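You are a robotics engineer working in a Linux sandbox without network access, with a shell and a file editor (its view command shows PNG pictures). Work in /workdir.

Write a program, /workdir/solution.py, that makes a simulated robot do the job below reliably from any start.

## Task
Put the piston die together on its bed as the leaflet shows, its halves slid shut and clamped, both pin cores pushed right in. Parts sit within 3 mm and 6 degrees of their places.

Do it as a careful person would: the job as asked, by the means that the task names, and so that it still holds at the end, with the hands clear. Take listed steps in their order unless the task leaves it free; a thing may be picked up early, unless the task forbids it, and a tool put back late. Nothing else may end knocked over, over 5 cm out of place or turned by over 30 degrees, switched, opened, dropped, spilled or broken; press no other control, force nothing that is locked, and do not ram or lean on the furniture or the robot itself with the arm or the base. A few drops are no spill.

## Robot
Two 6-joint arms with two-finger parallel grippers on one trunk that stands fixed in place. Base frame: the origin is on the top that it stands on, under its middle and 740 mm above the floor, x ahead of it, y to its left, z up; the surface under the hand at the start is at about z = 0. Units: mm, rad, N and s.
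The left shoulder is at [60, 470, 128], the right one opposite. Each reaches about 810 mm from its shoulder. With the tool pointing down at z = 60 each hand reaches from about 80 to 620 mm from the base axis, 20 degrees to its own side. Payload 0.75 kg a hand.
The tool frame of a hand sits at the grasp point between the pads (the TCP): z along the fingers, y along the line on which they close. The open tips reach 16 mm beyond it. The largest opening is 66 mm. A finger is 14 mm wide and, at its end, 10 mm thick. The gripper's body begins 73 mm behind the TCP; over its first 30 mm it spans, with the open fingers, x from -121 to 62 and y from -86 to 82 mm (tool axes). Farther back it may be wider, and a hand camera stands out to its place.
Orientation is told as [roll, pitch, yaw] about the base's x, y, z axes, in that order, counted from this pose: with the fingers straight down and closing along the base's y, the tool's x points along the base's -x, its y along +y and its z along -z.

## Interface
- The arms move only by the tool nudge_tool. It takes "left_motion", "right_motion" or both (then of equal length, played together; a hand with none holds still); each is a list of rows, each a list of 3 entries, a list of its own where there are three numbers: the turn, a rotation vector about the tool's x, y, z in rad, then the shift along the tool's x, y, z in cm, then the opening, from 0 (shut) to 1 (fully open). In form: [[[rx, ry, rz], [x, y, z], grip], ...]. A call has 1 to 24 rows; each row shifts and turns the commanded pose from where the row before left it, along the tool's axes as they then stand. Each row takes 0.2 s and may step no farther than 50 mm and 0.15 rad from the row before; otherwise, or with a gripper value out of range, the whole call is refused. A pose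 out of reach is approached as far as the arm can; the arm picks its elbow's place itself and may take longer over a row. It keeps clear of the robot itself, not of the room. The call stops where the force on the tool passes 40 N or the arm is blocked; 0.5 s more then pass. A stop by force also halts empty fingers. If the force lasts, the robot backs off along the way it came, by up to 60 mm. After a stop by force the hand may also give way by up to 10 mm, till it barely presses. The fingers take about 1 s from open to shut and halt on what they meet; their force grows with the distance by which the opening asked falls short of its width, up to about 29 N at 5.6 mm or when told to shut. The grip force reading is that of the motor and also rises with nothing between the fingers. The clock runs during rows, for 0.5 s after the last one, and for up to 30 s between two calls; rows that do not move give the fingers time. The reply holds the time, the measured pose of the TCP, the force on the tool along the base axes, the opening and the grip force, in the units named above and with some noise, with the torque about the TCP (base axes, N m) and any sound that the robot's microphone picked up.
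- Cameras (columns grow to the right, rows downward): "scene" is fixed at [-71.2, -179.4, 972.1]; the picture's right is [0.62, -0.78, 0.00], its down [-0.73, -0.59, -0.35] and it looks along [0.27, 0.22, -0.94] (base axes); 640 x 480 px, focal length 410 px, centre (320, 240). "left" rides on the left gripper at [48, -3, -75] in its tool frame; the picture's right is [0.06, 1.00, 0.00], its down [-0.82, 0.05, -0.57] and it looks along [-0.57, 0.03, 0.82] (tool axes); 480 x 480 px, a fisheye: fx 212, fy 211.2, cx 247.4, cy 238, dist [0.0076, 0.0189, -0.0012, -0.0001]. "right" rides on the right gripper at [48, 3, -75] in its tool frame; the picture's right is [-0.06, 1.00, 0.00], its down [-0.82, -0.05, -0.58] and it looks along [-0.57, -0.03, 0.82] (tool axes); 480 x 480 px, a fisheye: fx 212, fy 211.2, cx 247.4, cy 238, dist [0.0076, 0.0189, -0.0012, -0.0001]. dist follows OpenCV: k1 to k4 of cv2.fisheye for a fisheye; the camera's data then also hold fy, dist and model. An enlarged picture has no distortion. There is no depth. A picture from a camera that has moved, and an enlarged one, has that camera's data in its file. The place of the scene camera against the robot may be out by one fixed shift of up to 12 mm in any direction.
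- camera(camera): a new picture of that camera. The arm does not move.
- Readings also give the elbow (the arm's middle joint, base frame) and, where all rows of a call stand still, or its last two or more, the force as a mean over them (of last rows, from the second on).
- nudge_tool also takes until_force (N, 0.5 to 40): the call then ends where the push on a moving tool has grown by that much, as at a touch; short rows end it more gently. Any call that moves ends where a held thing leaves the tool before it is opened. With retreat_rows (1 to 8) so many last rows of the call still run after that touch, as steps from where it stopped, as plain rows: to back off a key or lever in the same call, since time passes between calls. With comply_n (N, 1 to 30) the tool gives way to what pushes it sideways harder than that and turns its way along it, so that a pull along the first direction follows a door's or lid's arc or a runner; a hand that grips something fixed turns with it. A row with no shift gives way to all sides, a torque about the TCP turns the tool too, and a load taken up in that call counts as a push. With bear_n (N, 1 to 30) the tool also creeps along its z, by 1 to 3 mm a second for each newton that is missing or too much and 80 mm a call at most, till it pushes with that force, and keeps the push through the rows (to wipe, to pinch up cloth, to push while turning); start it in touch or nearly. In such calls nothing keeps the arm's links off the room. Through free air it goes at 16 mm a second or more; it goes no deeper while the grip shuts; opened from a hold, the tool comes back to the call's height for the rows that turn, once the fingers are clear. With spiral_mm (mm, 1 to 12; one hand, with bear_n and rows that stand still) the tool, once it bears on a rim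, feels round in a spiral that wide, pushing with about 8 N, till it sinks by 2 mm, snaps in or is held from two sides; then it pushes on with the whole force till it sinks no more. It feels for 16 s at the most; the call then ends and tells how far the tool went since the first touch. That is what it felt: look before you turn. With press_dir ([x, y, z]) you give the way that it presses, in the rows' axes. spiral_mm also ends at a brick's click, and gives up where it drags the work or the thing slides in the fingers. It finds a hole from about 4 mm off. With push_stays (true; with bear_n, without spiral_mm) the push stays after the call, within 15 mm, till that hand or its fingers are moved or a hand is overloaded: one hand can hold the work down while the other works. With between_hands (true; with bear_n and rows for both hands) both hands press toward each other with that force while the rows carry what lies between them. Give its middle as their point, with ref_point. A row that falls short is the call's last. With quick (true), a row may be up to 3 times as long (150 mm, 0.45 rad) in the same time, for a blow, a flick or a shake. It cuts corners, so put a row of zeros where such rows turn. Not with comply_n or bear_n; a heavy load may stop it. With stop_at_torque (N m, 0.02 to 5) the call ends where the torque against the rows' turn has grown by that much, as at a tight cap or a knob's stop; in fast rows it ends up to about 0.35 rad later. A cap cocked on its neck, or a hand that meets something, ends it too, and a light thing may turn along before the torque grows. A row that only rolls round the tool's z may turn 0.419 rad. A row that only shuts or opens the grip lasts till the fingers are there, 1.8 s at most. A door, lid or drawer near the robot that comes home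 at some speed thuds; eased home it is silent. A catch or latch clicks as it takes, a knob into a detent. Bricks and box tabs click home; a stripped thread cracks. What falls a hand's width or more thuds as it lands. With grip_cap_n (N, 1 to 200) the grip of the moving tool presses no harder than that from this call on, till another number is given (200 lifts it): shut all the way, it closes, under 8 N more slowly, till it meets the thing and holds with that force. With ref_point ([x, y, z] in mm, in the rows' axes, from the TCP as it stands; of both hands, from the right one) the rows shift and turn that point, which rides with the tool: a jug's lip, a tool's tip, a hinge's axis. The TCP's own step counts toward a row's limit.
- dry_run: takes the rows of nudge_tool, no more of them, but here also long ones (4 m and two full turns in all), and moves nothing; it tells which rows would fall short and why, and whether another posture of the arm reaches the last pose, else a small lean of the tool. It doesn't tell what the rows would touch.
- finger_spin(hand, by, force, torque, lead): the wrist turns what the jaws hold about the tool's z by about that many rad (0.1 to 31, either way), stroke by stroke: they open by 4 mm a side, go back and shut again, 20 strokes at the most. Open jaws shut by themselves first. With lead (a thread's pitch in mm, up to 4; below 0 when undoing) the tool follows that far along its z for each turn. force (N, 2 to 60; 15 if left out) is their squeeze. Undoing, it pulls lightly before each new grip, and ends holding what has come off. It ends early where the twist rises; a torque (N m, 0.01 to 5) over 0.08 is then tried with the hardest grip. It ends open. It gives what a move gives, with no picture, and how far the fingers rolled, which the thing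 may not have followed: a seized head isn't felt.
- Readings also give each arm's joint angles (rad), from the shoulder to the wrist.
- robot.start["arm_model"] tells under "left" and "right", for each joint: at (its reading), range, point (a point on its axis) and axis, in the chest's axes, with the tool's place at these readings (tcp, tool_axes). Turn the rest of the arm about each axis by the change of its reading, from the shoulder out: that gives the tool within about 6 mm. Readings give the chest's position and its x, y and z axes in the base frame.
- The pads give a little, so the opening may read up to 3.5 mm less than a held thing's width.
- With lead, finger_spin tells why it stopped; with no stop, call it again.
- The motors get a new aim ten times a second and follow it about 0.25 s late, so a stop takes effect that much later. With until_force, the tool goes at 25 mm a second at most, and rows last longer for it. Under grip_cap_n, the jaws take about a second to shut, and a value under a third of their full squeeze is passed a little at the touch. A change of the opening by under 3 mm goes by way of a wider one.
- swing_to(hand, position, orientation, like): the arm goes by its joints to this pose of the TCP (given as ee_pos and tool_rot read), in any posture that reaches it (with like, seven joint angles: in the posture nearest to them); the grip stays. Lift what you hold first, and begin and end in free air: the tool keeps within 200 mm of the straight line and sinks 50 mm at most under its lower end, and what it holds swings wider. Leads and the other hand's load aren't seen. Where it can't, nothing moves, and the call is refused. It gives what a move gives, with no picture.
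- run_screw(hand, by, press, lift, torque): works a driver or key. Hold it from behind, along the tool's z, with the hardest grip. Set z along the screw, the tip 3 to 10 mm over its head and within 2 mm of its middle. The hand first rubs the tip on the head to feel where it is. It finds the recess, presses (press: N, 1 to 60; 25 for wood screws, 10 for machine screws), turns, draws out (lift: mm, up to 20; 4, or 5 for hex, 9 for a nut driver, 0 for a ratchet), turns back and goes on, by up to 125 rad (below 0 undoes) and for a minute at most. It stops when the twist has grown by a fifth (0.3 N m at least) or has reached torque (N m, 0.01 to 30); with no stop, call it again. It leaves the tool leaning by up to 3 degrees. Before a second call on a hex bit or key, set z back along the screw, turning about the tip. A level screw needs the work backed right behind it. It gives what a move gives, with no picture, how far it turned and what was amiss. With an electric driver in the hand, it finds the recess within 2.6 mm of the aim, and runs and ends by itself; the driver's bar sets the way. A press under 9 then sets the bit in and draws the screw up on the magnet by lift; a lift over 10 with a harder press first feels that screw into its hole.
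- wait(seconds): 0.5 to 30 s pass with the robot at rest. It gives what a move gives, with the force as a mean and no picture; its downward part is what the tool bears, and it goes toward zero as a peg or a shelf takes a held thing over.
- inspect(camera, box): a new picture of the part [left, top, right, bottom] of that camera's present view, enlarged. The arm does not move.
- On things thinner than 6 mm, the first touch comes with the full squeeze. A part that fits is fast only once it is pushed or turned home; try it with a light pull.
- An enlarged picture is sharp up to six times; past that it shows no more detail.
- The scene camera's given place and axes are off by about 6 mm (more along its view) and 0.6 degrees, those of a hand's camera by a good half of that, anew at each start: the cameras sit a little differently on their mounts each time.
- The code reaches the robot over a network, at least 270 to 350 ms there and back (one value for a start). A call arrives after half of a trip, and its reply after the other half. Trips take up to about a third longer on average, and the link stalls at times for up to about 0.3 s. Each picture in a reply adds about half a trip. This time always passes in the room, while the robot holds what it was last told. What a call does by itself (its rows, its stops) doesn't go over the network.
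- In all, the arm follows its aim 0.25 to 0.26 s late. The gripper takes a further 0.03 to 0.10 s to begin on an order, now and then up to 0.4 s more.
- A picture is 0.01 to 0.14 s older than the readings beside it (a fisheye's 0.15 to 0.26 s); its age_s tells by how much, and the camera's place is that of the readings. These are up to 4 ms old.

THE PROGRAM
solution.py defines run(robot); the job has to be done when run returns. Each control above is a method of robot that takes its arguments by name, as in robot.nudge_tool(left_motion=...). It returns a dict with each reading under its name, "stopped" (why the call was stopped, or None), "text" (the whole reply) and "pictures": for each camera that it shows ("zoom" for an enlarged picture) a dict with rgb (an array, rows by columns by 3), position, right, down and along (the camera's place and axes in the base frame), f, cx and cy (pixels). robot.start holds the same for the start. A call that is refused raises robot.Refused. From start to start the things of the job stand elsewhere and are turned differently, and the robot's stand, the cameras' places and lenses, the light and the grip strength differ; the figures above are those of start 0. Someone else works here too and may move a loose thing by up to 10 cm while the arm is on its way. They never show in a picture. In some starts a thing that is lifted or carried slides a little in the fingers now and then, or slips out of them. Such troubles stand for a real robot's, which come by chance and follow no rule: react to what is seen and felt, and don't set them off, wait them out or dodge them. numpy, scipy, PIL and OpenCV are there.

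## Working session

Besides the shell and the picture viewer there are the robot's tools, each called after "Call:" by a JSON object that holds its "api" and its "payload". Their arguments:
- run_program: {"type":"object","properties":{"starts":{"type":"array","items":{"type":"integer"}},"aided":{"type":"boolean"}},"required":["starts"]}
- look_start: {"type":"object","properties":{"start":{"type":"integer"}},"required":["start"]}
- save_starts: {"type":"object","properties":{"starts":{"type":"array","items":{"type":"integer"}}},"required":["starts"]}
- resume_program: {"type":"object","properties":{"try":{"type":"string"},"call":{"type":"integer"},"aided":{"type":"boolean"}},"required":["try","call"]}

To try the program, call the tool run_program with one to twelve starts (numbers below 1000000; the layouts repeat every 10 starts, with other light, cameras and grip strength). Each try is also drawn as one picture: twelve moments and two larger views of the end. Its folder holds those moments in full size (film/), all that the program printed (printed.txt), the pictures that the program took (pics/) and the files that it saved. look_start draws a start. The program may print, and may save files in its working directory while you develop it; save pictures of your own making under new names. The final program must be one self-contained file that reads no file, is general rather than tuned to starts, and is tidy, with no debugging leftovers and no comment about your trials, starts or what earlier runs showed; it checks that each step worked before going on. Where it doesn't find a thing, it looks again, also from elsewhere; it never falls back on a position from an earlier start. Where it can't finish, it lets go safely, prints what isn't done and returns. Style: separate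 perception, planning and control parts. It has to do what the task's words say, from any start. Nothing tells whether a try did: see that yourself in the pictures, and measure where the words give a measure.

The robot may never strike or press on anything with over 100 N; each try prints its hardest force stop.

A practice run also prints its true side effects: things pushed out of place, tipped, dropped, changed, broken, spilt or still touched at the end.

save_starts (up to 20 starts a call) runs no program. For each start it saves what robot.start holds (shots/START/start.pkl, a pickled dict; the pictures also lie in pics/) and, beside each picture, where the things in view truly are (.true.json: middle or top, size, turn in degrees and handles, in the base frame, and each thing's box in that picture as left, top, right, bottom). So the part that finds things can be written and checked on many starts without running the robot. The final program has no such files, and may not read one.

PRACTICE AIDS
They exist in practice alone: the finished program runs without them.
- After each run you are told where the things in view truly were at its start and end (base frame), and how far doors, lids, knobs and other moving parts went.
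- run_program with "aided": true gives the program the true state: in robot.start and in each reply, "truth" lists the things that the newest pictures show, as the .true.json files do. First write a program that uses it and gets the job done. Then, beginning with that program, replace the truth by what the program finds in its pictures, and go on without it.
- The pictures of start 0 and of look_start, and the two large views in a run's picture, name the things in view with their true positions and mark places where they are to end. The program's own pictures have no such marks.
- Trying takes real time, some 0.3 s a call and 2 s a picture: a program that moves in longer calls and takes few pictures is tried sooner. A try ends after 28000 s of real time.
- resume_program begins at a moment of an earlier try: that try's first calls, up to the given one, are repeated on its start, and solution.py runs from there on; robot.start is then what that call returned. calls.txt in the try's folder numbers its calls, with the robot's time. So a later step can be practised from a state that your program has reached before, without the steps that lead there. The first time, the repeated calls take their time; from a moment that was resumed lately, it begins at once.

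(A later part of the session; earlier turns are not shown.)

```bash
cd /workdir && cat build.sh && wc -l src/*.py dev/*.py
```

```text
#!/bin/bash
# build.sh [dev files...] : concatenates src into solution.py, then any dev tail
cd /workdir; : > solution.py
for f in src/*.py; do cat $f >> solution.py; printf '\n\n' >> solution.py; done
for f in "$@"; do cat $f >> solution.py; done
python - <<'P'
s=open('/workdir/solution.py').read().rstrip()+'\n'; open('/workdir/solution.py','w').write(s); compile(s,'solution.py','exec')
P
   239 src/10_geometry.py
   176 src/20_models.py
   122 src/25_kin.py
   282 src/30_vision.py
   236 src/35_find.py
   169 src/40_eye.py
   193 src/45_plan.py
   140 src/50_control.py
   164 src/60_skills.py
   109 src/70_job.py
    54 dev/base.py
     2 dev/env.py
    15 dev/exp1.py
    12 dev/exp2.py
    27 dev/exp3.py
    28 dev/exp4.py
    55 dev/fake.py
    11 dev/log.py
    99 dev/models0.py
    17 dev/replay.py
     3 dev/smoke.py
    33 dev/survey1.py
    17 dev/survey2.py
    79 dev/tools.py
    55 dev/trace.py
    20 dev/truth.py
  2357 total
```

```bash
cd /workdir && cat src/10_geometry.py src/20_models.py
```

```text
import copy
import itertools
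import math

import cv2
import numpy as np
from scipy.spatial.transform import Rotation


# =============================================================================================
# Geometry
# =============================================================================================

def turn(vector):
    return Rotation.from_rotvec(vector).as_matrix()


def turn_vector(matrix):
    return Rotation.from_matrix(matrix).as_rotvec()


def about_x(degrees):
    return turn([math.radians(degrees), 0.0, 0.0])


def about_y(degrees):
    return turn([0.0, math.radians(degrees), 0.0])


def about_z(degrees):
    return turn([0.0, 0.0, math.radians(degrees)])


def lever(arm):
    """How a step (shift, turn) of a body moves its point that lies so far from its origin."""
    return np.block([[np.eye(3), np.cross(arm, np.eye(3))], [np.zeros((3, 3)), np.eye(3)]])


def unit(vector):
    return vector / (np.linalg.norm(vector, axis=-1, keepdims=True) + 1e-12)


def square(matrix):
    """The turn nearest to a matrix of rounded axes."""
    left, _, right = np.linalg.svd(matrix)
    return left @ right


def wrap(degrees, period=360.0):
    return (degrees + period / 2) % period - period / 2


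class Pose:
    """A rigid placement: turn R, then shift t (mm)."""

    def __init__(self, t=(0, 0, 0), R=None):
        self.t = np.array(t, float)
        self.R = np.eye(3) if R is None else np.array(R, float)

    def __matmul__(self, other):
        return Pose(self.R @ other.t + self.t, self.R @ other.R)

    def __call__(self, points):
        return np.asarray(points, float) @ self.R.T + self.t

    @property
    def inverse(self):
        return Pose(-self.R.T @ self.t, self.R.T)

    @property
    def yaw(self):
        return math.degrees(math.atan2(self.R[1, 0] - self.R[0, 1], self.R[0, 0] + self.R[1, 1]))

    @property
    def tilt(self):
        return math.degrees(math.acos(np.clip(self.R[2, 2], -1, 1)))

    def shifted(self, by):
        return Pose(self.t + by, self.R)

    def stepped(self, step):
        """Shifted by step[:3] and turned about its own origin by step[3:], in the parent's axes."""
        return Pose(self.t + step[:3], turn(step[3:]) @ self.R)

    def minus(self, other):
        """The step that leads from the other pose to this one."""
        return np.r_[self.t - other.t, turn_vector(self.R @ other.R.T)]

    def toward(self, other, share):
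        return self.stepped(other.minus(self) * share)


UP = np.array([0.0, 0.0, 1.0])
MIRROR = Pose(R=np.diag([1.0, -1.0, 1.0]))


def placed(x=0.0, y=0.0, z=0.0, yaw=0.0):
    return Pose([x, y, z], about_z(yaw))


class Mesh:
    """A solid's flat faces. A face is (loops, material); its first loop runs anticlockwise seen
    from outside, and further loops are holes and run the other way."""

    def __init__(self, faces):
        index, points, fans, starts, normals, offsets, sides = {}, [], [], [], [], [], {}
        self.materials = np.array([material for _, material in faces])
        for number, (loops, _) in enumerate(faces):
            outer = np.asarray(loops[0], float)
            normal = unit(np.cross(outer - outer[0], np.roll(outer, -1, 0) - outer[0]).sum(0))
            normals.append(normal)
            offsets.append(normal @ outer.mean(0))
            starts.append(len(fans))
            for loop in loops:
                ids = []
                for point in loop:
                    ids.append(index.setdefault(tuple(np.round(point, 4) + 0.0), len(points)))
                    if ids[-1] == len(points):
                        points.append(point)
                fans += [(ids[0], a, b) for a, b in zip(ids[1:], ids[2:])]
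                for a, b in zip(ids, ids[1:] + ids[:1]):
                    sides.setdefault((min(a, b), max(a, b)), []).append(number)
        self.points = np.array(points, float)
        self.fans = np.array(fans)
        self.fan_face = np.repeat(np.arange(len(faces)), np.diff(starts + [len(fans)]))
        self.normals, self.offsets = np.array(normals), np.array(offsets)
        pairs = [(key, owners[i:i + 2]) for key, owners in sides.items()
                 for i in range(0, len(owners) - 1, 2)]
        self.edges = np.array([key for key, _ in pairs])
        self.edge_faces = np.array([owners for _, owners in pairs])
        bend = (self.normals[self.edge_faces[:, 0]] * self.normals[self.edge_faces[:, 1]]).sum(1)
        self.sharp = bend < math.cos(math.radians(32))
        self.low, self.high = self.points.min(0), self.points.max(0)
        self.centre = (self.low + self.high) / 2
        self.radius = np.linalg.norm(self.points - self.centre, axis=1).max()

    def cast(self, eye, rays):
        """Distance to the first face along each unit ray from the eye, and that face's number."""
        depth, face = np.full(len(rays), np.inf), np.zeros(len(rays), int)
        away = self.centre - eye
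        along = rays @ away
        near = np.flatnonzero(away @ away - along * np.abs(along) < self.radius ** 2
                              if away @ away > self.radius ** 2 else np.ones(len(rays), bool))
        height = self.normals @ eye - self.offsets
        keep = height[self.fan_face] > 1e-6
        if not len(near) or not keep.any():
            return depth, face
        a, b, c = (self.points[self.fans[keep, k]] - eye for k in range(3))
        walls = np.stack([np.cross(a, b), np.cross(b, c), np.cross(c, a)])
        sign = np.sign((walls[0] * c).sum(1))
        walls = (walls * sign[:, None]).astype(np.float32)
        faces, first = np.unique(self.fan_face[keep], return_index=True)
        for chunk in np.array_split(near, len(near) // 2000 + 1):
            d = rays[chunk].astype(np.float32).T
            inside = (walls[0] @ d >= 0) & (walls[1] @ d >= 0) & (walls[2] @ d >= 0)
            hit = np.add.reduceat(inside * sign[:, None].astype(np.int8), first, axis=0) != 0
            which, ray = np.nonzero(hit)
            slope = (self.normals[faces[which]] * rays[chunk[ray]]).sum(1)
            distance = height[faces[which]] / np.maximum(-slope, 1e-9)
            order = np.argsort(-distance)
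            depth[chunk[ray[order]]] = distance[order]
            face[chunk[ray[order]]] = faces[which[order]]
        return depth, face

    def surface(self, spacing):
        """Points all over the outside, about so far apart, and the material at each."""
        points, materials = [], []
        for axis in range(3):
            across = [k for k in range(3) if k != axis]
            steps = [np.arange(self.low[k] - 2.7, self.high[k] + 3, spacing) for k in across]
            targets = np.tile(self.centre, (len(steps[0]) * len(steps[1]), 1))
            targets[:, across] = np.stack(np.meshgrid(*steps), -1).reshape(-1, 2)
            for side in (-1, 1):
                eye = self.centre + side * 40 * self.radius * np.eye(3)[axis]
                rays = unit(targets - eye)
                depth, face = self.cast(eye, rays)
                met = np.isfinite(depth)
                points.append(eye + rays[met] * depth[met, None])
                materials.append(self.materials[face[met]])
        return np.concatenate(points), np.concatenate(materials)


def rectangle(x0, x1, y0, y1):
    return np.array([[x0, y0], [x1, y0], [x1, y1], [x0, y1]], float)


def oblong(half_x, half_y, x=0.0, y=0.0):
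    return rectangle(x - half_x, x + half_x, y - half_y, y + half_y)


def arc(radius, start, end, count, x=0.0, y=0.0):
    angles = np.radians(np.linspace(start, end, count))
    return np.c_[x + radius * np.cos(angles), y + radius * np.sin(angles)]


def circle(radius, x=0.0, y=0.0, count=24):
    return arc(radius, 0, 360, count + 1, x, y)[:-1]


def at_height(outline, z):
    return np.c_[outline, np.full(len(outline), float(z))]


def walls_between(rings, material):
    count = len(rings[0])
    return [([[low[i], low[(i + 1) % count], high[(i + 1) % count], high[i]]], material)
            for low, high in zip(rings, rings[1:]) for i in range(count)]


def solid(levels, material, holes=()):
    """Faces of a body whose anticlockwise outline passes through the levels (outline, z) from
    the bottom up. Each hole lists its levels from the top down."""
    rings = [at_height(*level) for level in levels]
    faces = walls_between(rings, material)
    top, bottom = [rings[-1]], [rings[0][::-1]]
    for hole in holes:
        inner = [at_height(*level) for level in hole]
        faces += walls_between(inner, material)
        top.append(inner[0][::-1])
        if hole[-1][1] > levels[0][1]:
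            faces.append(([inner[-1]], material))
        else:
            bottom.append(inner[-1])
    return faces + [(top, material), (bottom, material)]


def prism(outline, z0, z1, material, holes=()):
    return solid([(outline, z0), (outline, z1)], material, holes)


def turned(profile, material, bore=(), count=24, x=0.0, y=0.0):
    """A body of revolution: (radius, z) of the outside going up and of the bore going down."""
    outside, inside = ([(circle(r, x, y, count), z) for r, z in p] for p in (profile, bore))
    return solid(outside, material, [inside] if inside else [])


def moved(faces, pose):
    order = 1 if np.linalg.det(pose.R) > 0 else -1
    return [([pose(loop)[::order] for loop in loops], material) for loops, material in faces]
# =============================================================================================
# Models: the shapes of the die's parts, of their racks and of the gripper (mm)
# =============================================================================================

TABLE, DARK, STEEL, BRASS, IRON, CREAM, RUST, RED, BLUE, PINK, CLAY, WHITE, BLACK = range(13)

BED_TOP, DISC_TOP, HALF_HEIGHT = 21.1, 26.3, 47.6
DIE_TOP = BED_TOP + HALF_HEIGHT
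LYING = about_x(-90)


def bolts(xs, ys, z):
    return [face for x in xs for y in ys
            for face in turned([(5.0, z), (5.0, z + 0.7)], STEEL, count=12, x=x, y=y)]


def bed_faces():
    """The origin lies on the table under the die's axis; the halves slide along y."""
    sockets = [[(oblong(*size), DISC_TOP), (oblong(*size), BED_TOP + 0.5)]
               for size in ((13.0, 4.96), (9.77, 4.26, 0, 12.83), (9.77, 4.26, 0, -12.83))]
    return (prism(rectangle(-114.7, 89.5, -97.85, 97.85), 0, 10.1, DARK)
            + prism(rectangle(-89.7, 64.0, -97.85, 97.85), 10.1, BED_TOP, DARK)
            + prism(rectangle(-77.2, -68.8, -95.85, 95.85), BED_TOP, 29.2, BRASS)
            + prism(rectangle(42.95, 51.4, -95.85, 95.85), BED_TOP, 29.2, BRASS)
            + prism(circle(23.5, count=28), BED_TOP, DISC_TOP, STEEL, sockets)
            + bolts((-103.9, 79.1), (-87, 87), 10.1))


def rack_faces(plate, bolt, block=None):
    faces = prism(oblong(*plate), 0, 3, DARK) + bolts((-bolt[0], bolt[0]), (-bolt[1], bolt[1]), 3)
    return faces + (prism(oblong(*block[:2]), 3, block[2], DARK) if block else [])


def band(radius, y0, y1, count=4):
    """The outline of a disc's slice between two chords."""
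    a0, a1 = np.degrees(np.arcsin([y0 / radius, y1 / radius]))
    return np.r_[arc(radius, a0, a1, count), arc(radius, 180 - a1, 180 - a0, count)]


def side_core_faces():
    """The origin lies on the die's axis, level with the shoulder above the tenon."""
    body, top = band(19.2, 6.7, 17.5), band(16.9, 6.7, 15.3)
    return (solid([(body, 0), (body, 28.0), (top, 31.5)], CREAM)
            + prism(oblong(9, 3.5, 0, 12.8), -14, 0, CREAM))


def wedge_faces():
    body, top = band(19.1, -5.8, 5.8, 3), band(17.0, -5.7, 5.7, 3)
    return (solid([(body, 0), (body, 28.5), (top, 31.5)], RUST)
            + prism(oblong(12, 4.2), -14, 0, RUST))


def half_faces():
    """The left half. The origin lies at its foot on the die's axis, with y out of the joint."""
    def outline(bore, sprue):
        return np.r_[[[40, 0], [40, 35.9], [-12, 35.9], [-30, 17], [-66, 17], [-66, 0]],
                     arc(sprue, 180, 0, 9, -50), arc(bore, 180, 0, 13)]

    dowel_hole = [(circle(5.3, 28.8, 26, 14), z) for z in (HALF_HEIGHT, 38.0)]
    faces = prism(outline(23.9, 4.7), 0, 37.6, IRON) + solid(
        [(outline(26.5, 12.3), 37.6), (outline(26.5, 12.3), HALF_HEIGHT - 1),
         (outline(27.2, 13.4), HALF_HEIGHT)], IRON, [dowel_hole])
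    for x0, x1 in ((-87.9, -66), (40, 61.8)):
        tab, top = rectangle(x0, x1, 0, 7.7), rectangle(x0, x1, 0, 5.7)
        faces += solid([(tab, 26), (tab, 43.4), (top, 45.4)], IRON)
    boss = turned([(11.1, 30), (11.1, 43.9)], IRON, [(7.8, 43.9), (7.8, 36.5)], 20)
    return faces + moved(boss, Pose([0, 0, 19.4], LYING))


def clamp_faces():
    bridge, top = oblong(7.9, 15), oblong(7.1, 14.2)
    faces = solid([(bridge, 18.4), (bridge, 32.6), (top, 33.4)], RED)
    foot, leg = rectangle(-7.9, 7.9, 10.7, 15), rectangle(-7.9, 7.9, 8.6, 15)
    for yaw in (0, 180):
        faces += moved(solid([(foot, 0), (leg, 3.6), (leg, 18.4)], RED), placed(yaw=yaw))
    return faces


def pin_faces():
    """The origin lies where the shank leaves the head, with z toward the head."""
    return (turned([(4.6, -26), (6, -24.6), (6, 0)], STEEL, count=20)
            + turned([(9.6, 0), (10.6, 1), (10.6, 17), (9.6, 18)], BRASS))


def crown_faces():
    outline = np.r_[arc(31, 92, 268, 15), arc(10.4, -92, 0, 6, 29, -26), arc(10.4, 0, 92, 6, 29, 26)]
    holes = [[(circle(6.06, 29, y, 14), z) for z in (9.3, 0)] for y in (-26, 26)]
    return prism(outline, 0, 9.3, BLUE, holes) + turned(
        [(18.85, 9.3), (18.85, 22.6), (18.1, 23.4)], BLUE,
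        [(14.5, 23.4), (13.35, 22.4), (13.35, 9.8), (8.4, 9.8), (8.4, 9.35)], 28)


def finger_faces():
    """In the tool's axes, with y counted from half of the opening."""
    root = np.array([[-24.8, 6.63], [20.3, 6.63], [19.9, 31.8], [-19.9, 31.8]])
    return solid([(root, -45), (rectangle(-1.0, 9.0, -0.3, 0.6), 16)], BLACK)


def leaflet_faces():
    """The origin lies at the middle of the card's foot; it leans away along x."""
    return moved(prism(rectangle(0, 2, -210, 210), 0, 304, CREAM), Pose(R=about_y(28)))


FINGER = Mesh(finger_faces())
KNUCKLE = Mesh(prism(rectangle(-28, 27, 7, 50), -85, -42, BLACK))
PALM = Mesh(prism(rectangle(-121, 8, -86, 86), -103, -71, BLACK))
FINGERTIPS = np.array([3.5, 0.0, 17.7])
PAD = FINGERTIPS - [0.0, 0.0, 2.5]
FULL_GAP = 66.0

SHAPES = {
    "leaflet": leaflet_faces(),
    "bed": bed_faces(),
    "core rack": rack_faces((31.8, 74.9), (23.8, 67), (17.8, 74.9, 19.0)),
    "pin rack": rack_faces((25.7, 31.8), (19, 25)),
    "dowel rack": rack_faces((51.6, 17.9), (44, 10), (36.9, 12.8, 12.9)),
    "side core": side_core_faces(),
    "wedge core": wedge_faces(),
    "left half": half_faces(),
    "right half": moved(half_faces(), MIRROR),
    "clamp": clamp_faces(),
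    "pin core": pin_faces(),
    "dowel": turned([(3.8, 0), (4.95, 1.15), (4.95, 28.6), (3.8, 29.7)], STEEL, count=20),
    "ring insert": turned([(25.9, 0), (25.9, 8.9), (25.3, 9.5)], BLACK,
                          [(21.8, 9.5), (21.2, 8.9), (21.2, 0)], 32),
    "foam filter": turned([(12, 0), (12, 15.7), (11.2, 16.5)], PINK),
    "crown die": crown_faces(),
    "pouring cup": turned([(16, 0), (16, 18), (20.5, 32), (21.05, 39.7)], CLAY,
                          [(17.95, 39.7), (12, 2)], 28),
    "feeder sleeve": turned([(13.05, 0), (13.05, 34.9), (12.45, 35.5)], WHITE,
                            [(7.9, 35.5), (7.9, 0)], 28),
}

# What each rack holds, and where.
SEATS = {
    "core rack": [("side core", placed(0, 38.9, 19)), ("side core", placed(0, -38.9, 19, 180)),
                  ("wedge core", placed(0, 0, 19))],
    "pin rack": [("pin core", Pose([0, 4, 15], LYING))],
    "dowel rack": [("dowel", placed(-24, 0, 4)), ("dowel", placed(24, 0, 4))],
}

# Each material's lightness, redness and yellowness against the table's, and how much they vary.
COLOURS = {
    TABLE: ((-0.08, 0.0, 0.0), (0.3, 0.05, 0.07)),
    DARK: ((-0.6, -0.10, -0.32), (0.5, 0.05, 0.07)),
    STEEL: ((0.05, -0.11, -0.28), (0.5, 0.06, 0.08)),
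    BRASS: ((-0.1, 0.05, 0.32), (0.6, 0.12, 0.18)),
    IRON: ((-0.6, -0.05, -0.20), (0.6, 0.05, 0.08)),
    CREAM: ((0.15, -0.07, -0.18), (0.45, 0.08, 0.06)),
    RUST: ((-0.4, 0.34, 0.03), (0.5, 0.09, 0.09)),
    RED: ((-0.45, 0.67, -0.15), (0.6, 0.22, 0.14)),
    BLUE: ((-0.6, -0.18, -0.45), (0.7, 0.06, 0.07)),
    PINK: ((0.0, 0.19, -0.22), (0.5, 0.07, 0.08)),
    CLAY: ((-0.65, 0.22, 0.15), (0.7, 0.10, 0.11)),
    WHITE: ((0.15, -0.09, -0.22), (0.4, 0.06, 0.07)),
    BLACK: ((-0.8, -0.06, -0.22), (0.35, 0.05, 0.10)),
}

# How many times a thing repeats itself in a turn about its z (0: it is round).
REPEATS = {"wedge core": 2, "clamp": 2, "dowel rack": 2, "core rack": 2, "pin core": 0, "dowel": 0,
           "ring insert": 0, "foam filter": 0, "pouring cup": 0, "feeder sleeve": 0}


class Kind:
    """A sort of thing: its mesh, and points all over it as it looks when it is sought."""

    def __init__(self, name):
        self.name, self.mesh, self.repeats = name, Mesh(SHAPES[name]), REPEATS.get(name, 1)
        self.spacing = max(1.6, self.mesh.radius / 38)
        self.points, self.materials = self.mesh.surface(self.spacing)
        held = [face for part, seat in SEATS.get(name, []) for face in moved(SHAPES[part], seat)]
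        self.whole = Mesh(SHAPES[name] + held) if held else self.mesh
        self.looks = self.whole.surface(self.spacing) if held else (self.points, self.materials)


KINDS = {name: Kind(name) for name in SHAPES}
```

```bash
cd /workdir && cat src/25_kin.py src/30_vision.py
```

```text
# =============================================================================================
# Models: the arms
# =============================================================================================

POINTING_DOWN = np.diag([-1.0, 1.0, -1.0])


def read_tool(readings, hand):
    turned_by = Rotation.from_euler("xyz", readings[hand + "_tool_rot"]).as_matrix()
    return Pose(readings[hand + "_ee_pos"], turned_by @ POINTING_DOWN)


def read_camera(data):
    return Pose(data["position"], square(np.array([data["right"], data["down"], data["along"]]).T))


class Linkage:
    """An arm's six moving joints, in the base frame."""

    def __init__(self, start, hand):
        model = start["arm_model"][hand]
        chest = Pose(start["chest position"], square(np.array(start["chest axes"]).T))
        self.moving = [i for i, (low, high) in enumerate(model["range"]) if high > low]
        self.home, self.range, points, axes = (
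            np.array(model[key], float)[self.moving] for key in ("at", "range", "point", "axis"))
        self.points, self.axes = chest(points), unit(axes @ chest.R.T)
        self.tool = chest @ Pose(model["tcp"], square(np.array(model["tool_axes"]).T))

    def forward(self, angles):
        """The tool's pose, and the step it makes for a turn of each joint."""
        R, t, points, axes = np.eye(3), np.zeros(3), [], []
        for point, axis, own in zip(self.points, self.axes,
                                    turn(self.axes * (angles - self.home)[:, None])):
            points.append(R @ point + t)
            axes.append(R @ axis)
            R, t = R @ own, R @ (point - own @ point) + t
        tool = Pose(t, R) @ self.tool
        return tool, np.c_[np.cross(axes, tool.t - points), axes].T

    def inverse(self, pose, near):
        """The joint angles next to `near` that give the pose, or come nearest to it."""
        angles, weights = np.array(near, float), np.r_[1, 1, 1, 200, 200, 200]
        for _ in range(40):
            tool, jacobian = self.forward(angles)
            miss, jacobian = pose.minus(tool) * weights, jacobian * weights[:, None]
            if np.abs(miss).max() < 0.005:
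                break
            step = np.linalg.solve(jacobian.T @ jacobian + 4 * np.eye(6), jacobian.T @ miss)
            angles += step * min(1.0, 0.4 / np.abs(step).max())
        return angles


class Calibration:
    """Where an arm's tool and camera truly are for its readings. A Kalman filter follows the
    offsets of the joints, of the tool and of the base, and a rest that passes as the arm moves."""

    PASSING = np.r_[[0.7] * 3, [0.005] * 3]

    def __init__(self, start, hand):
        self.linkage = Linkage(start, hand)
        self.mount = read_tool(start, hand).inverse @ read_camera(start["pictures"][hand])
        self.fingers, self.anchored = Pose(), False
        self.state = np.zeros(24)
        self.covariance = np.diag(np.r_[0.02, 0.02, 0.02, 0.05, 0.05, 0.06, [4.0] * 3, [0.02] * 3,
                                        8.0, 8.0, 3.0, [0.005] * 3, self.PASSING] ** 2)

    def _flange(self, angles):
        joints, tool, base, passing = self.state.reshape(4, 6)
        bare, jacobian = self.linkage.forward(angles + joints)
        return (Pose().stepped(base) @ bare @ Pose().stepped(tool)).stepped(passing), jacobian

    def tool(self, angles):
        return self._flange(angles)[0] @ self.fingers

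    def angles_for(self, pose, near):
        joints, tool, base, passing = self.state.reshape(4, 6)
        bare = (Pose().stepped(base).inverse @ (pose @ self.fingers.inverse).stepped(-passing)
                @ Pose().stepped(tool).inverse)
        return self.linkage.inverse(bare, near + joints) - joints

    @property
    def base(self):
        return Pose().stepped(self.state[12:18])

    @property
    def camera_in_tool(self):
        return self.fingers.inverse @ self.mount

    def _camera(self, angles):
        flange, jacobian = self._flange(angles)
        camera = flange @ self.mount
        slopes = np.c_[jacobian, np.kron(np.eye(2), flange.R), lever(flange.t), np.eye(6)]
        return camera, lever(camera.t - flange.t) @ slopes

    def camera(self, angles):
        pose, slopes = self._camera(angles)
        placement = Placement(pose)
        placement.information = np.linalg.inv(slopes @ self.covariance @ slopes.T)
        return placement

    def learn(self, angles, camera):
        """Takes in a camera's placement that was fitted from this filter's own forecast."""
        _, slopes = self._camera(angles)
        forecast = slopes @ self.covariance @ slopes.T
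        gain = self.covariance @ slopes.T @ np.linalg.inv(forecast)
        for _ in range(3):
            self.state += gain @ camera.pose.minus(self._camera(angles)[0])
        self.covariance += gain @ (camera.covariance - forecast) @ gain.T

    def loosen_base(self, angles):
        """Allows for the bench's frame being taken from a first sight of the bed."""
        if not self.anchored:
            self.covariance[12:18, 12:18] += np.diag([10.0, 10.0, 0.0, 0.0, 0.0, 0.04]) ** 2
        self.anchored = True
        return self.camera(angles).information

    def travel(self, distance):
        kept = np.r_[np.ones(18), np.full(6, 0.85 * math.exp(-distance / 150))]
        drift = np.r_[np.full(6, 0.001 * distance / 300), np.zeros(12)]
        self.state *= kept
        self.covariance = (self.covariance * np.outer(kept, kept)
                           + np.diag(np.r_[drift ** 2, (1 - kept[18:] ** 2) * self.PASSING ** 2]))
# =============================================================================================
# Perception: fitting models to the edges in pictures
# =============================================================================================

class Placement:
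    """A pose to be estimated, with what was believed of it before: a mean and its information."""

    def __init__(self, pose, spread=None, axes=None):
        self.pose = self.prior = pose
        self.information = None if spread is None else information_of(spread, axes)
        self.covariance = None


def information_of(spread, axes=None):
    """Information of spreads along and about three axes (mm, degrees)."""
    spread = np.r_[spread[:3], np.radians(spread[3:])]
    frame = np.kron(np.eye(2), np.eye(3) if axes is None else axes)
    return frame @ np.diag(spread ** -2.0) @ frame.T


class Body:
    """A mesh at a placement. One that isn't matched only hides what lies behind it."""

    def __init__(self, mesh, placement, matched=True, offset=None):
        self.mesh, self.placement, self.matched = mesh, placement, matched
        self.offset = offset or Pose()

    @property
    def pose(self):
        return self.placement.pose @ self.offset


class Picture:
    """One camera picture with its lens. Points are given in the camera's own axes."""

    def __init__(self, data, table=(5.0, 0.16, 0.34), wide=True):
        self.rgb = data["rgb"]
        self.size = np.array(self.rgb.shape[1::-1])
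        self.focal = np.array([data["f"], data.get("fy", data["f"])], float)
        self.centre = np.array([data["cx"], data["cy"]], float) - 0.5
        self.distortion = data["dist"] if data.get("model") == "fisheye" else None
        self.logs = np.log(cv2.GaussianBlur(self.rgb.astype(np.float32), (0, 0), 0.7) + 12.0)
        red, green, blue = self.logs.transpose(2, 0, 1)
        self.colours = np.dstack([self.logs.mean(2), red - green, green - blue])
        wooden = ((np.abs(self.colours - [5.1, 0.17, 0.34]) < [0.7, 0.13, 0.14])).all(2)
        self.table = np.median(self.colours[wooden], 0) if wide and wooden.sum() > 2000 else table

    def without_dark(self):
        """A copy in which all that is much darker than the table looks alike."""
        flat = copy.copy(self)
        flat.logs = np.dstack([np.clip(self.colours[..., 0] - self.table[0], -0.6, -0.25) * 3] * 3)
        return flat

    def _bent(self, angle):
        return angle * (1 + sum(k * angle ** (2 * i + 2) for i, k in enumerate(self.distortion)))

    def project(self, points):
        if self.distortion is None:
            return self.centre + self.focal * points[..., :2] / np.maximum(points[..., 2:], 1e-3)
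        radius = np.linalg.norm(points[..., :2], axis=-1, keepdims=True) + 1e-9
        angle = np.arctan2(radius, points[..., 2:])
        return self.centre + self.focal * self._bent(angle) * points[..., :2] / radius

    def rays(self, pixels):
        flat = (np.asarray(pixels, float) - self.centre) / self.focal
        if self.distortion is None:
            return unit(np.c_[flat, np.ones(len(flat))])
        radius = np.linalg.norm(flat, axis=1, keepdims=True) + 1e-9
        angles = np.linspace(0, 1.8, 400)
        angle = np.interp(radius, self._bent(angles), angles)
        return np.c_[np.sin(angle) * flat / radius, np.cos(angle)]

    def shows(self, pixels, margin=3):
        inside = ((pixels > margin) & (pixels < self.size - 1 - margin)).all(-1)
        if self.distortion is not None:
            inside &= np.linalg.norm(pixels - self.centre, axis=-1) < 240 - margin
        return inside

    def sample(self, image, pixels):
        grid = pixels.astype(np.float32)
        return cv2.remap(image, grid[..., 0], grid[..., 1], cv2.INTER_LINEAR,
                         borderMode=cv2.BORDER_REPLICATE)

    def likeness(self, pixels, material):
        """How much the colour at a grid of pixels is like the material's, from 0 to 1."""
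        middle, spread = COLOURS[material]
        miss = (((self.sample(self.colours, pixels) - self.table - middle) / spread) ** 2).sum(-1)
        return (1 / (1 + (miss / 2) ** 2)).astype(np.float32)


def cast(bodies, eye, rays):
    """What each ray meets first: its distance, the body's number, the normal and the material."""
    depth, owner = np.full(len(rays), 1e5), np.full(len(rays), -1)
    normal, material = np.zeros((len(rays), 3)), np.zeros(len(rays), int)
    for number, body in enumerate(bodies):
        pose = body.pose
        distance, face = body.mesh.cast(pose.inverse(eye), rays @ pose.R)
        closer = distance < depth
        depth[closer], owner[closer] = distance[closer], number
        normal[closer] = body.mesh.normals[face[closer]] @ pose.R.T
        material[closer] = body.mesh.materials[face[closer]]
    return depth, owner, normal, material


class EdgePoints:
    """Points along those edges of the bodies that should show in a picture."""

    def __init__(self, picture, camera, bodies, spacing=6.0):
        self.picture, self.camera, self.bodies = picture, camera, bodies
        found = [self._candidates(number, body, spacing)
                 for number, body in enumerate(bodies) if body.matched]
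        self.owner, self.edge, self.fraction, self.local, self.tangent = (
            np.concatenate(column) for column in zip(*found))
        self.materials = np.zeros((len(self.owner), 2), int)
        self.normal = np.zeros((len(self.owner), 2))
        seen = self.in_camera()
        self.keep(picture.shows(picture.project(seen)) & (seen[:, 2] > 5))
        self._keep_visible()

    def __len__(self):
        return len(self.owner)

    def _candidates(self, number, body, spacing):
        mesh, to_camera = body.mesh, self.camera.pose.inverse @ body.pose
        eye = to_camera.inverse.t
        facing = (mesh.normals @ eye > mesh.offsets)[mesh.edge_faces]
        edges = np.flatnonzero((facing[:, 0] != facing[:, 1]) | (mesh.sharp & facing.all(1)))
        start, end = (mesh.points[mesh.edges[edges, k]] for k in range(2))
        pixels = np.linalg.norm(unit(end - eye) - unit(start - eye), axis=1) * self.picture.focal[0]
        counts = np.diff(np.r_[0, np.floor(np.cumsum(pixels / spacing) + 0.5)]).astype(int)
        which = np.repeat(np.arange(len(edges)), counts)
        rank = np.arange(len(which)) - np.repeat(np.cumsum(counts) - counts, counts)
        fraction = (rank + 0.5) / counts[which]
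        span = (end - start)[which]
        return (np.full(len(which), number), edges[which], fraction,
                start[which] + fraction[:, None] * span, unit(span))

    def keep(self, mask):
        for name in ("owner", "edge", "fraction", "local", "tangent", "materials", "normal"):
            setattr(self, name, getattr(self, name)[mask])

    def in_world(self, along=0.0):
        points = self.local + along * self.tangent
        for number in np.unique(self.owner):
            points[self.owner == number] = self.bodies[number].pose(points[self.owner == number])
        return points

    def in_camera(self, along=0.0):
        return self.camera.pose.inverse(self.in_world(along))

    def pixels(self):
        return self.picture.project(self.in_camera())

    def _keep_visible(self):
        """Looks just beside each point on both sides, and keeps it where the two differ."""
        pose, count = self.camera.pose, len(self)
        seen = self.in_camera()
        pixels, distance = self.picture.project(seen), np.linalg.norm(seen, axis=1)
        along = unit(self.picture.project(self.in_camera(0.05)) - pixels)
        self.normal = along[:, ::-1] * [1, -1]
        beside = np.concatenate([pixels - 0.7 * self.normal, pixels + 0.7 * self.normal])
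        depth, owner, normal, material = (
            value.reshape(2, count, *value.shape[1:])
            for value in cast(self.bodies, pose.t, self.picture.rays(beside) @ pose.R.T))
        slack = 0.4 + 2.0 * distance / self.picture.focal[0]
        unhidden = (depth > distance - slack).all(0) & (owner == self.owner).any(0)
        differs = ((material[0] != material[1]) | ((normal[0] * normal[1]).sum(1) < 0.87)
                   | (np.abs(depth[0] - depth[1]) > 2 * slack + 1.5))
        self.materials = material.T
        self.keep(unhidden & differs)

    def profiles(self, reach):
        """Strength of the picture's edges at each pixel up to `reach` across each point."""
        pixels, steps = self.pixels(), np.arange(-reach - 2, reach + 3)
        line = pixels[:, None] + steps[None, :, None] * self.normal[:, None]
        along = self.normal[:, None, ::-1] * [1, -1]
        rows = [self.picture.sample(self.picture.logs, line + k * along) for k in (-1.5, 0, 1.5)]
        colour = sum(rows) / 3
        change = colour[:, 2:] - colour[:, :-2]
        light = change.mean(2)
        strength = np.sqrt(light ** 2 + 3.0 * ((change - light[..., None]) ** 2).sum(2))
        lengthwise = np.abs(rows[2] - rows[0]).mean(2)[:, 1:-1]
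        return strength, strength > 0.9 * lengthwise, self.picture.shows(line[:, 1:-1], 1)

    def search(self, reach, hypotheses=3):
        """Notes the picture's best edges across each point, and how much each is to be trusted."""
        strength, aligned, inside = self.profiles(reach)
        before, middle, after = strength[:, :-2], strength[:, 1:-1], strength[:, 2:]
        peak = (middle > before) & (middle >= after) & (aligned & inside)[:, 1:-1]
        trust = np.where(peak, np.clip((middle - 0.025) / (middle + 0.08), 0, 1), 0)
        place = np.arange(-reach, reach + 1) + 0.5 * (before - after) / np.minimum(
            before - 2 * middle + after, -1e-6)
        rank = trust * np.exp(-0.5 * (np.arange(-reach, reach + 1) / reach) ** 2)
        best = np.argsort(-rank, axis=1)[:, :hypotheses]
        self.trust = np.take_along_axis(trust, best, 1)
        self.found = (np.where(self.trust > 0, np.take_along_axis(place, best, 1), 0)
                      + (self.pixels() * self.normal).sum(1)[:, None])

    def misses(self):
        return self.found - (self.pixels() * self.normal).sum(1)[:, None]

    def pull(self, blur):
        """Each point's weight and its way to the edges that it may belong to, in pixels."""
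        miss = self.misses()
        share = self.trust * np.exp(-0.5 * (miss / blur) ** 2)
        total = share.sum(1)
        return total / (total + 0.15), (share * miss).sum(1) / (total + 1e-9)

    def slopes(self):
        """For each free placement, how its six steps move each point across its edge."""
        seen, world, pose = self.in_camera(), self.in_world(), self.camera.pose
        here = self.picture.project(seen)
        slope = np.stack([((self.picture.project(seen + 0.01 * axis) - here) * self.normal).sum(1)
                          for axis in np.eye(3)], 1) * 100 @ pose.R.T
        result = {}
        if self.camera.information is not None:
            result[self.camera] = -np.c_[slope, np.cross(world - pose.t, slope)]
        for number in np.unique(self.owner):
            placement = self.bodies[number].placement
            if placement.information is not None:
                own = (self.owner == number)[:, None]
                rows = own * np.c_[slope, np.cross(world - placement.pose.t, slope)]
                result[placement] = result.get(placement, 0) + rows
        return result

    def support(self, body=None, within=1.3):
        """How many of a body's points lie on an edge of the picture, and how many were sought."""
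        own = np.ones(len(self), bool) if body is None else self.owner == self.bodies.index(body)
        hit = ((self.trust > 0.1) & (np.abs(self.misses()) < within)).any(1)
        return int((hit & own).sum()), int(own.sum())


def adjust(point_sets, blurs):
    """Moves all free placements till the points lie on the edges found, ever more narrowly."""
    for blur in blurs:
        terms = [(points.slopes(), *points.pull(blur)) for points in point_sets if len(points)]
        free = list({placement: None for slopes, _, _ in terms for placement in slopes})
        if not free:
            return
        slots = {placement: slice(6 * i, 6 * i + 6) for i, placement in enumerate(free)}
        matrix, vector = np.zeros((6 * len(free),) * 2), np.zeros(6 * len(free))
        for slopes, weight, way in terms:
            rows = np.zeros((len(way), len(vector)))
            for placement, block in slopes.items():
                rows[:, slots[placement]] = block
            weight = weight / (1.5 * max(blur, 1.0)) ** 2
            matrix += rows.T @ (rows * weight[:, None])
            vector += rows.T @ (weight * way)
        for placement, slot in slots.items():
            matrix[slot, slot] += placement.information
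            vector[slot] += placement.information @ placement.prior.minus(placement.pose)
        covariance = np.linalg.inv(matrix)
        step = covariance @ vector
        for placement, slot in slots.items():
            placement.pose = placement.pose.stepped(step[slot])
            placement.covariance = covariance[slot, slot]


def fit(views, reaches=(10, 4), spacing=6.0):
    """Fits the free placements to views (picture, camera, bodies); gives their edge points."""
    for reach in reaches:
        point_sets = [EdgePoints(picture, camera, bodies, spacing)
                      for picture, camera, bodies in views]
        for points in point_sets:
            if len(points):
                points.search(int(reach))
            else:
                points.trust = points.found = np.zeros((0, 1))
        adjust(point_sets, np.geomspace(reach / 2, max(0.8, reach / 8), 6))
    return point_sets


def best_shift(points, reach):
    """The shift in the picture, up to `reach` pixels, that lays the most points on edges."""
    strength, aligned, inside = points.profiles(int(reach * 1.5))
    score = (strength / (strength + 0.15) * (aligned & inside)).astype(np.float32)
    score = cv2.GaussianBlur(cv2.dilate(score, np.ones((1, 3))), (7, 1), 1.5)
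    score -= cv2.blur(score, (21, 1))
    steps = np.arange(-reach, reach + 1, max(1, reach // 20))
    shifts = np.stack(np.meshgrid(steps, steps), -1).reshape(-1, 2)
    column = np.rint(points.normal @ shifts.T).astype(int) + score.shape[1] // 2
    return shifts[np.argmax(np.take_along_axis(score, column, 1).sum(0))]
```

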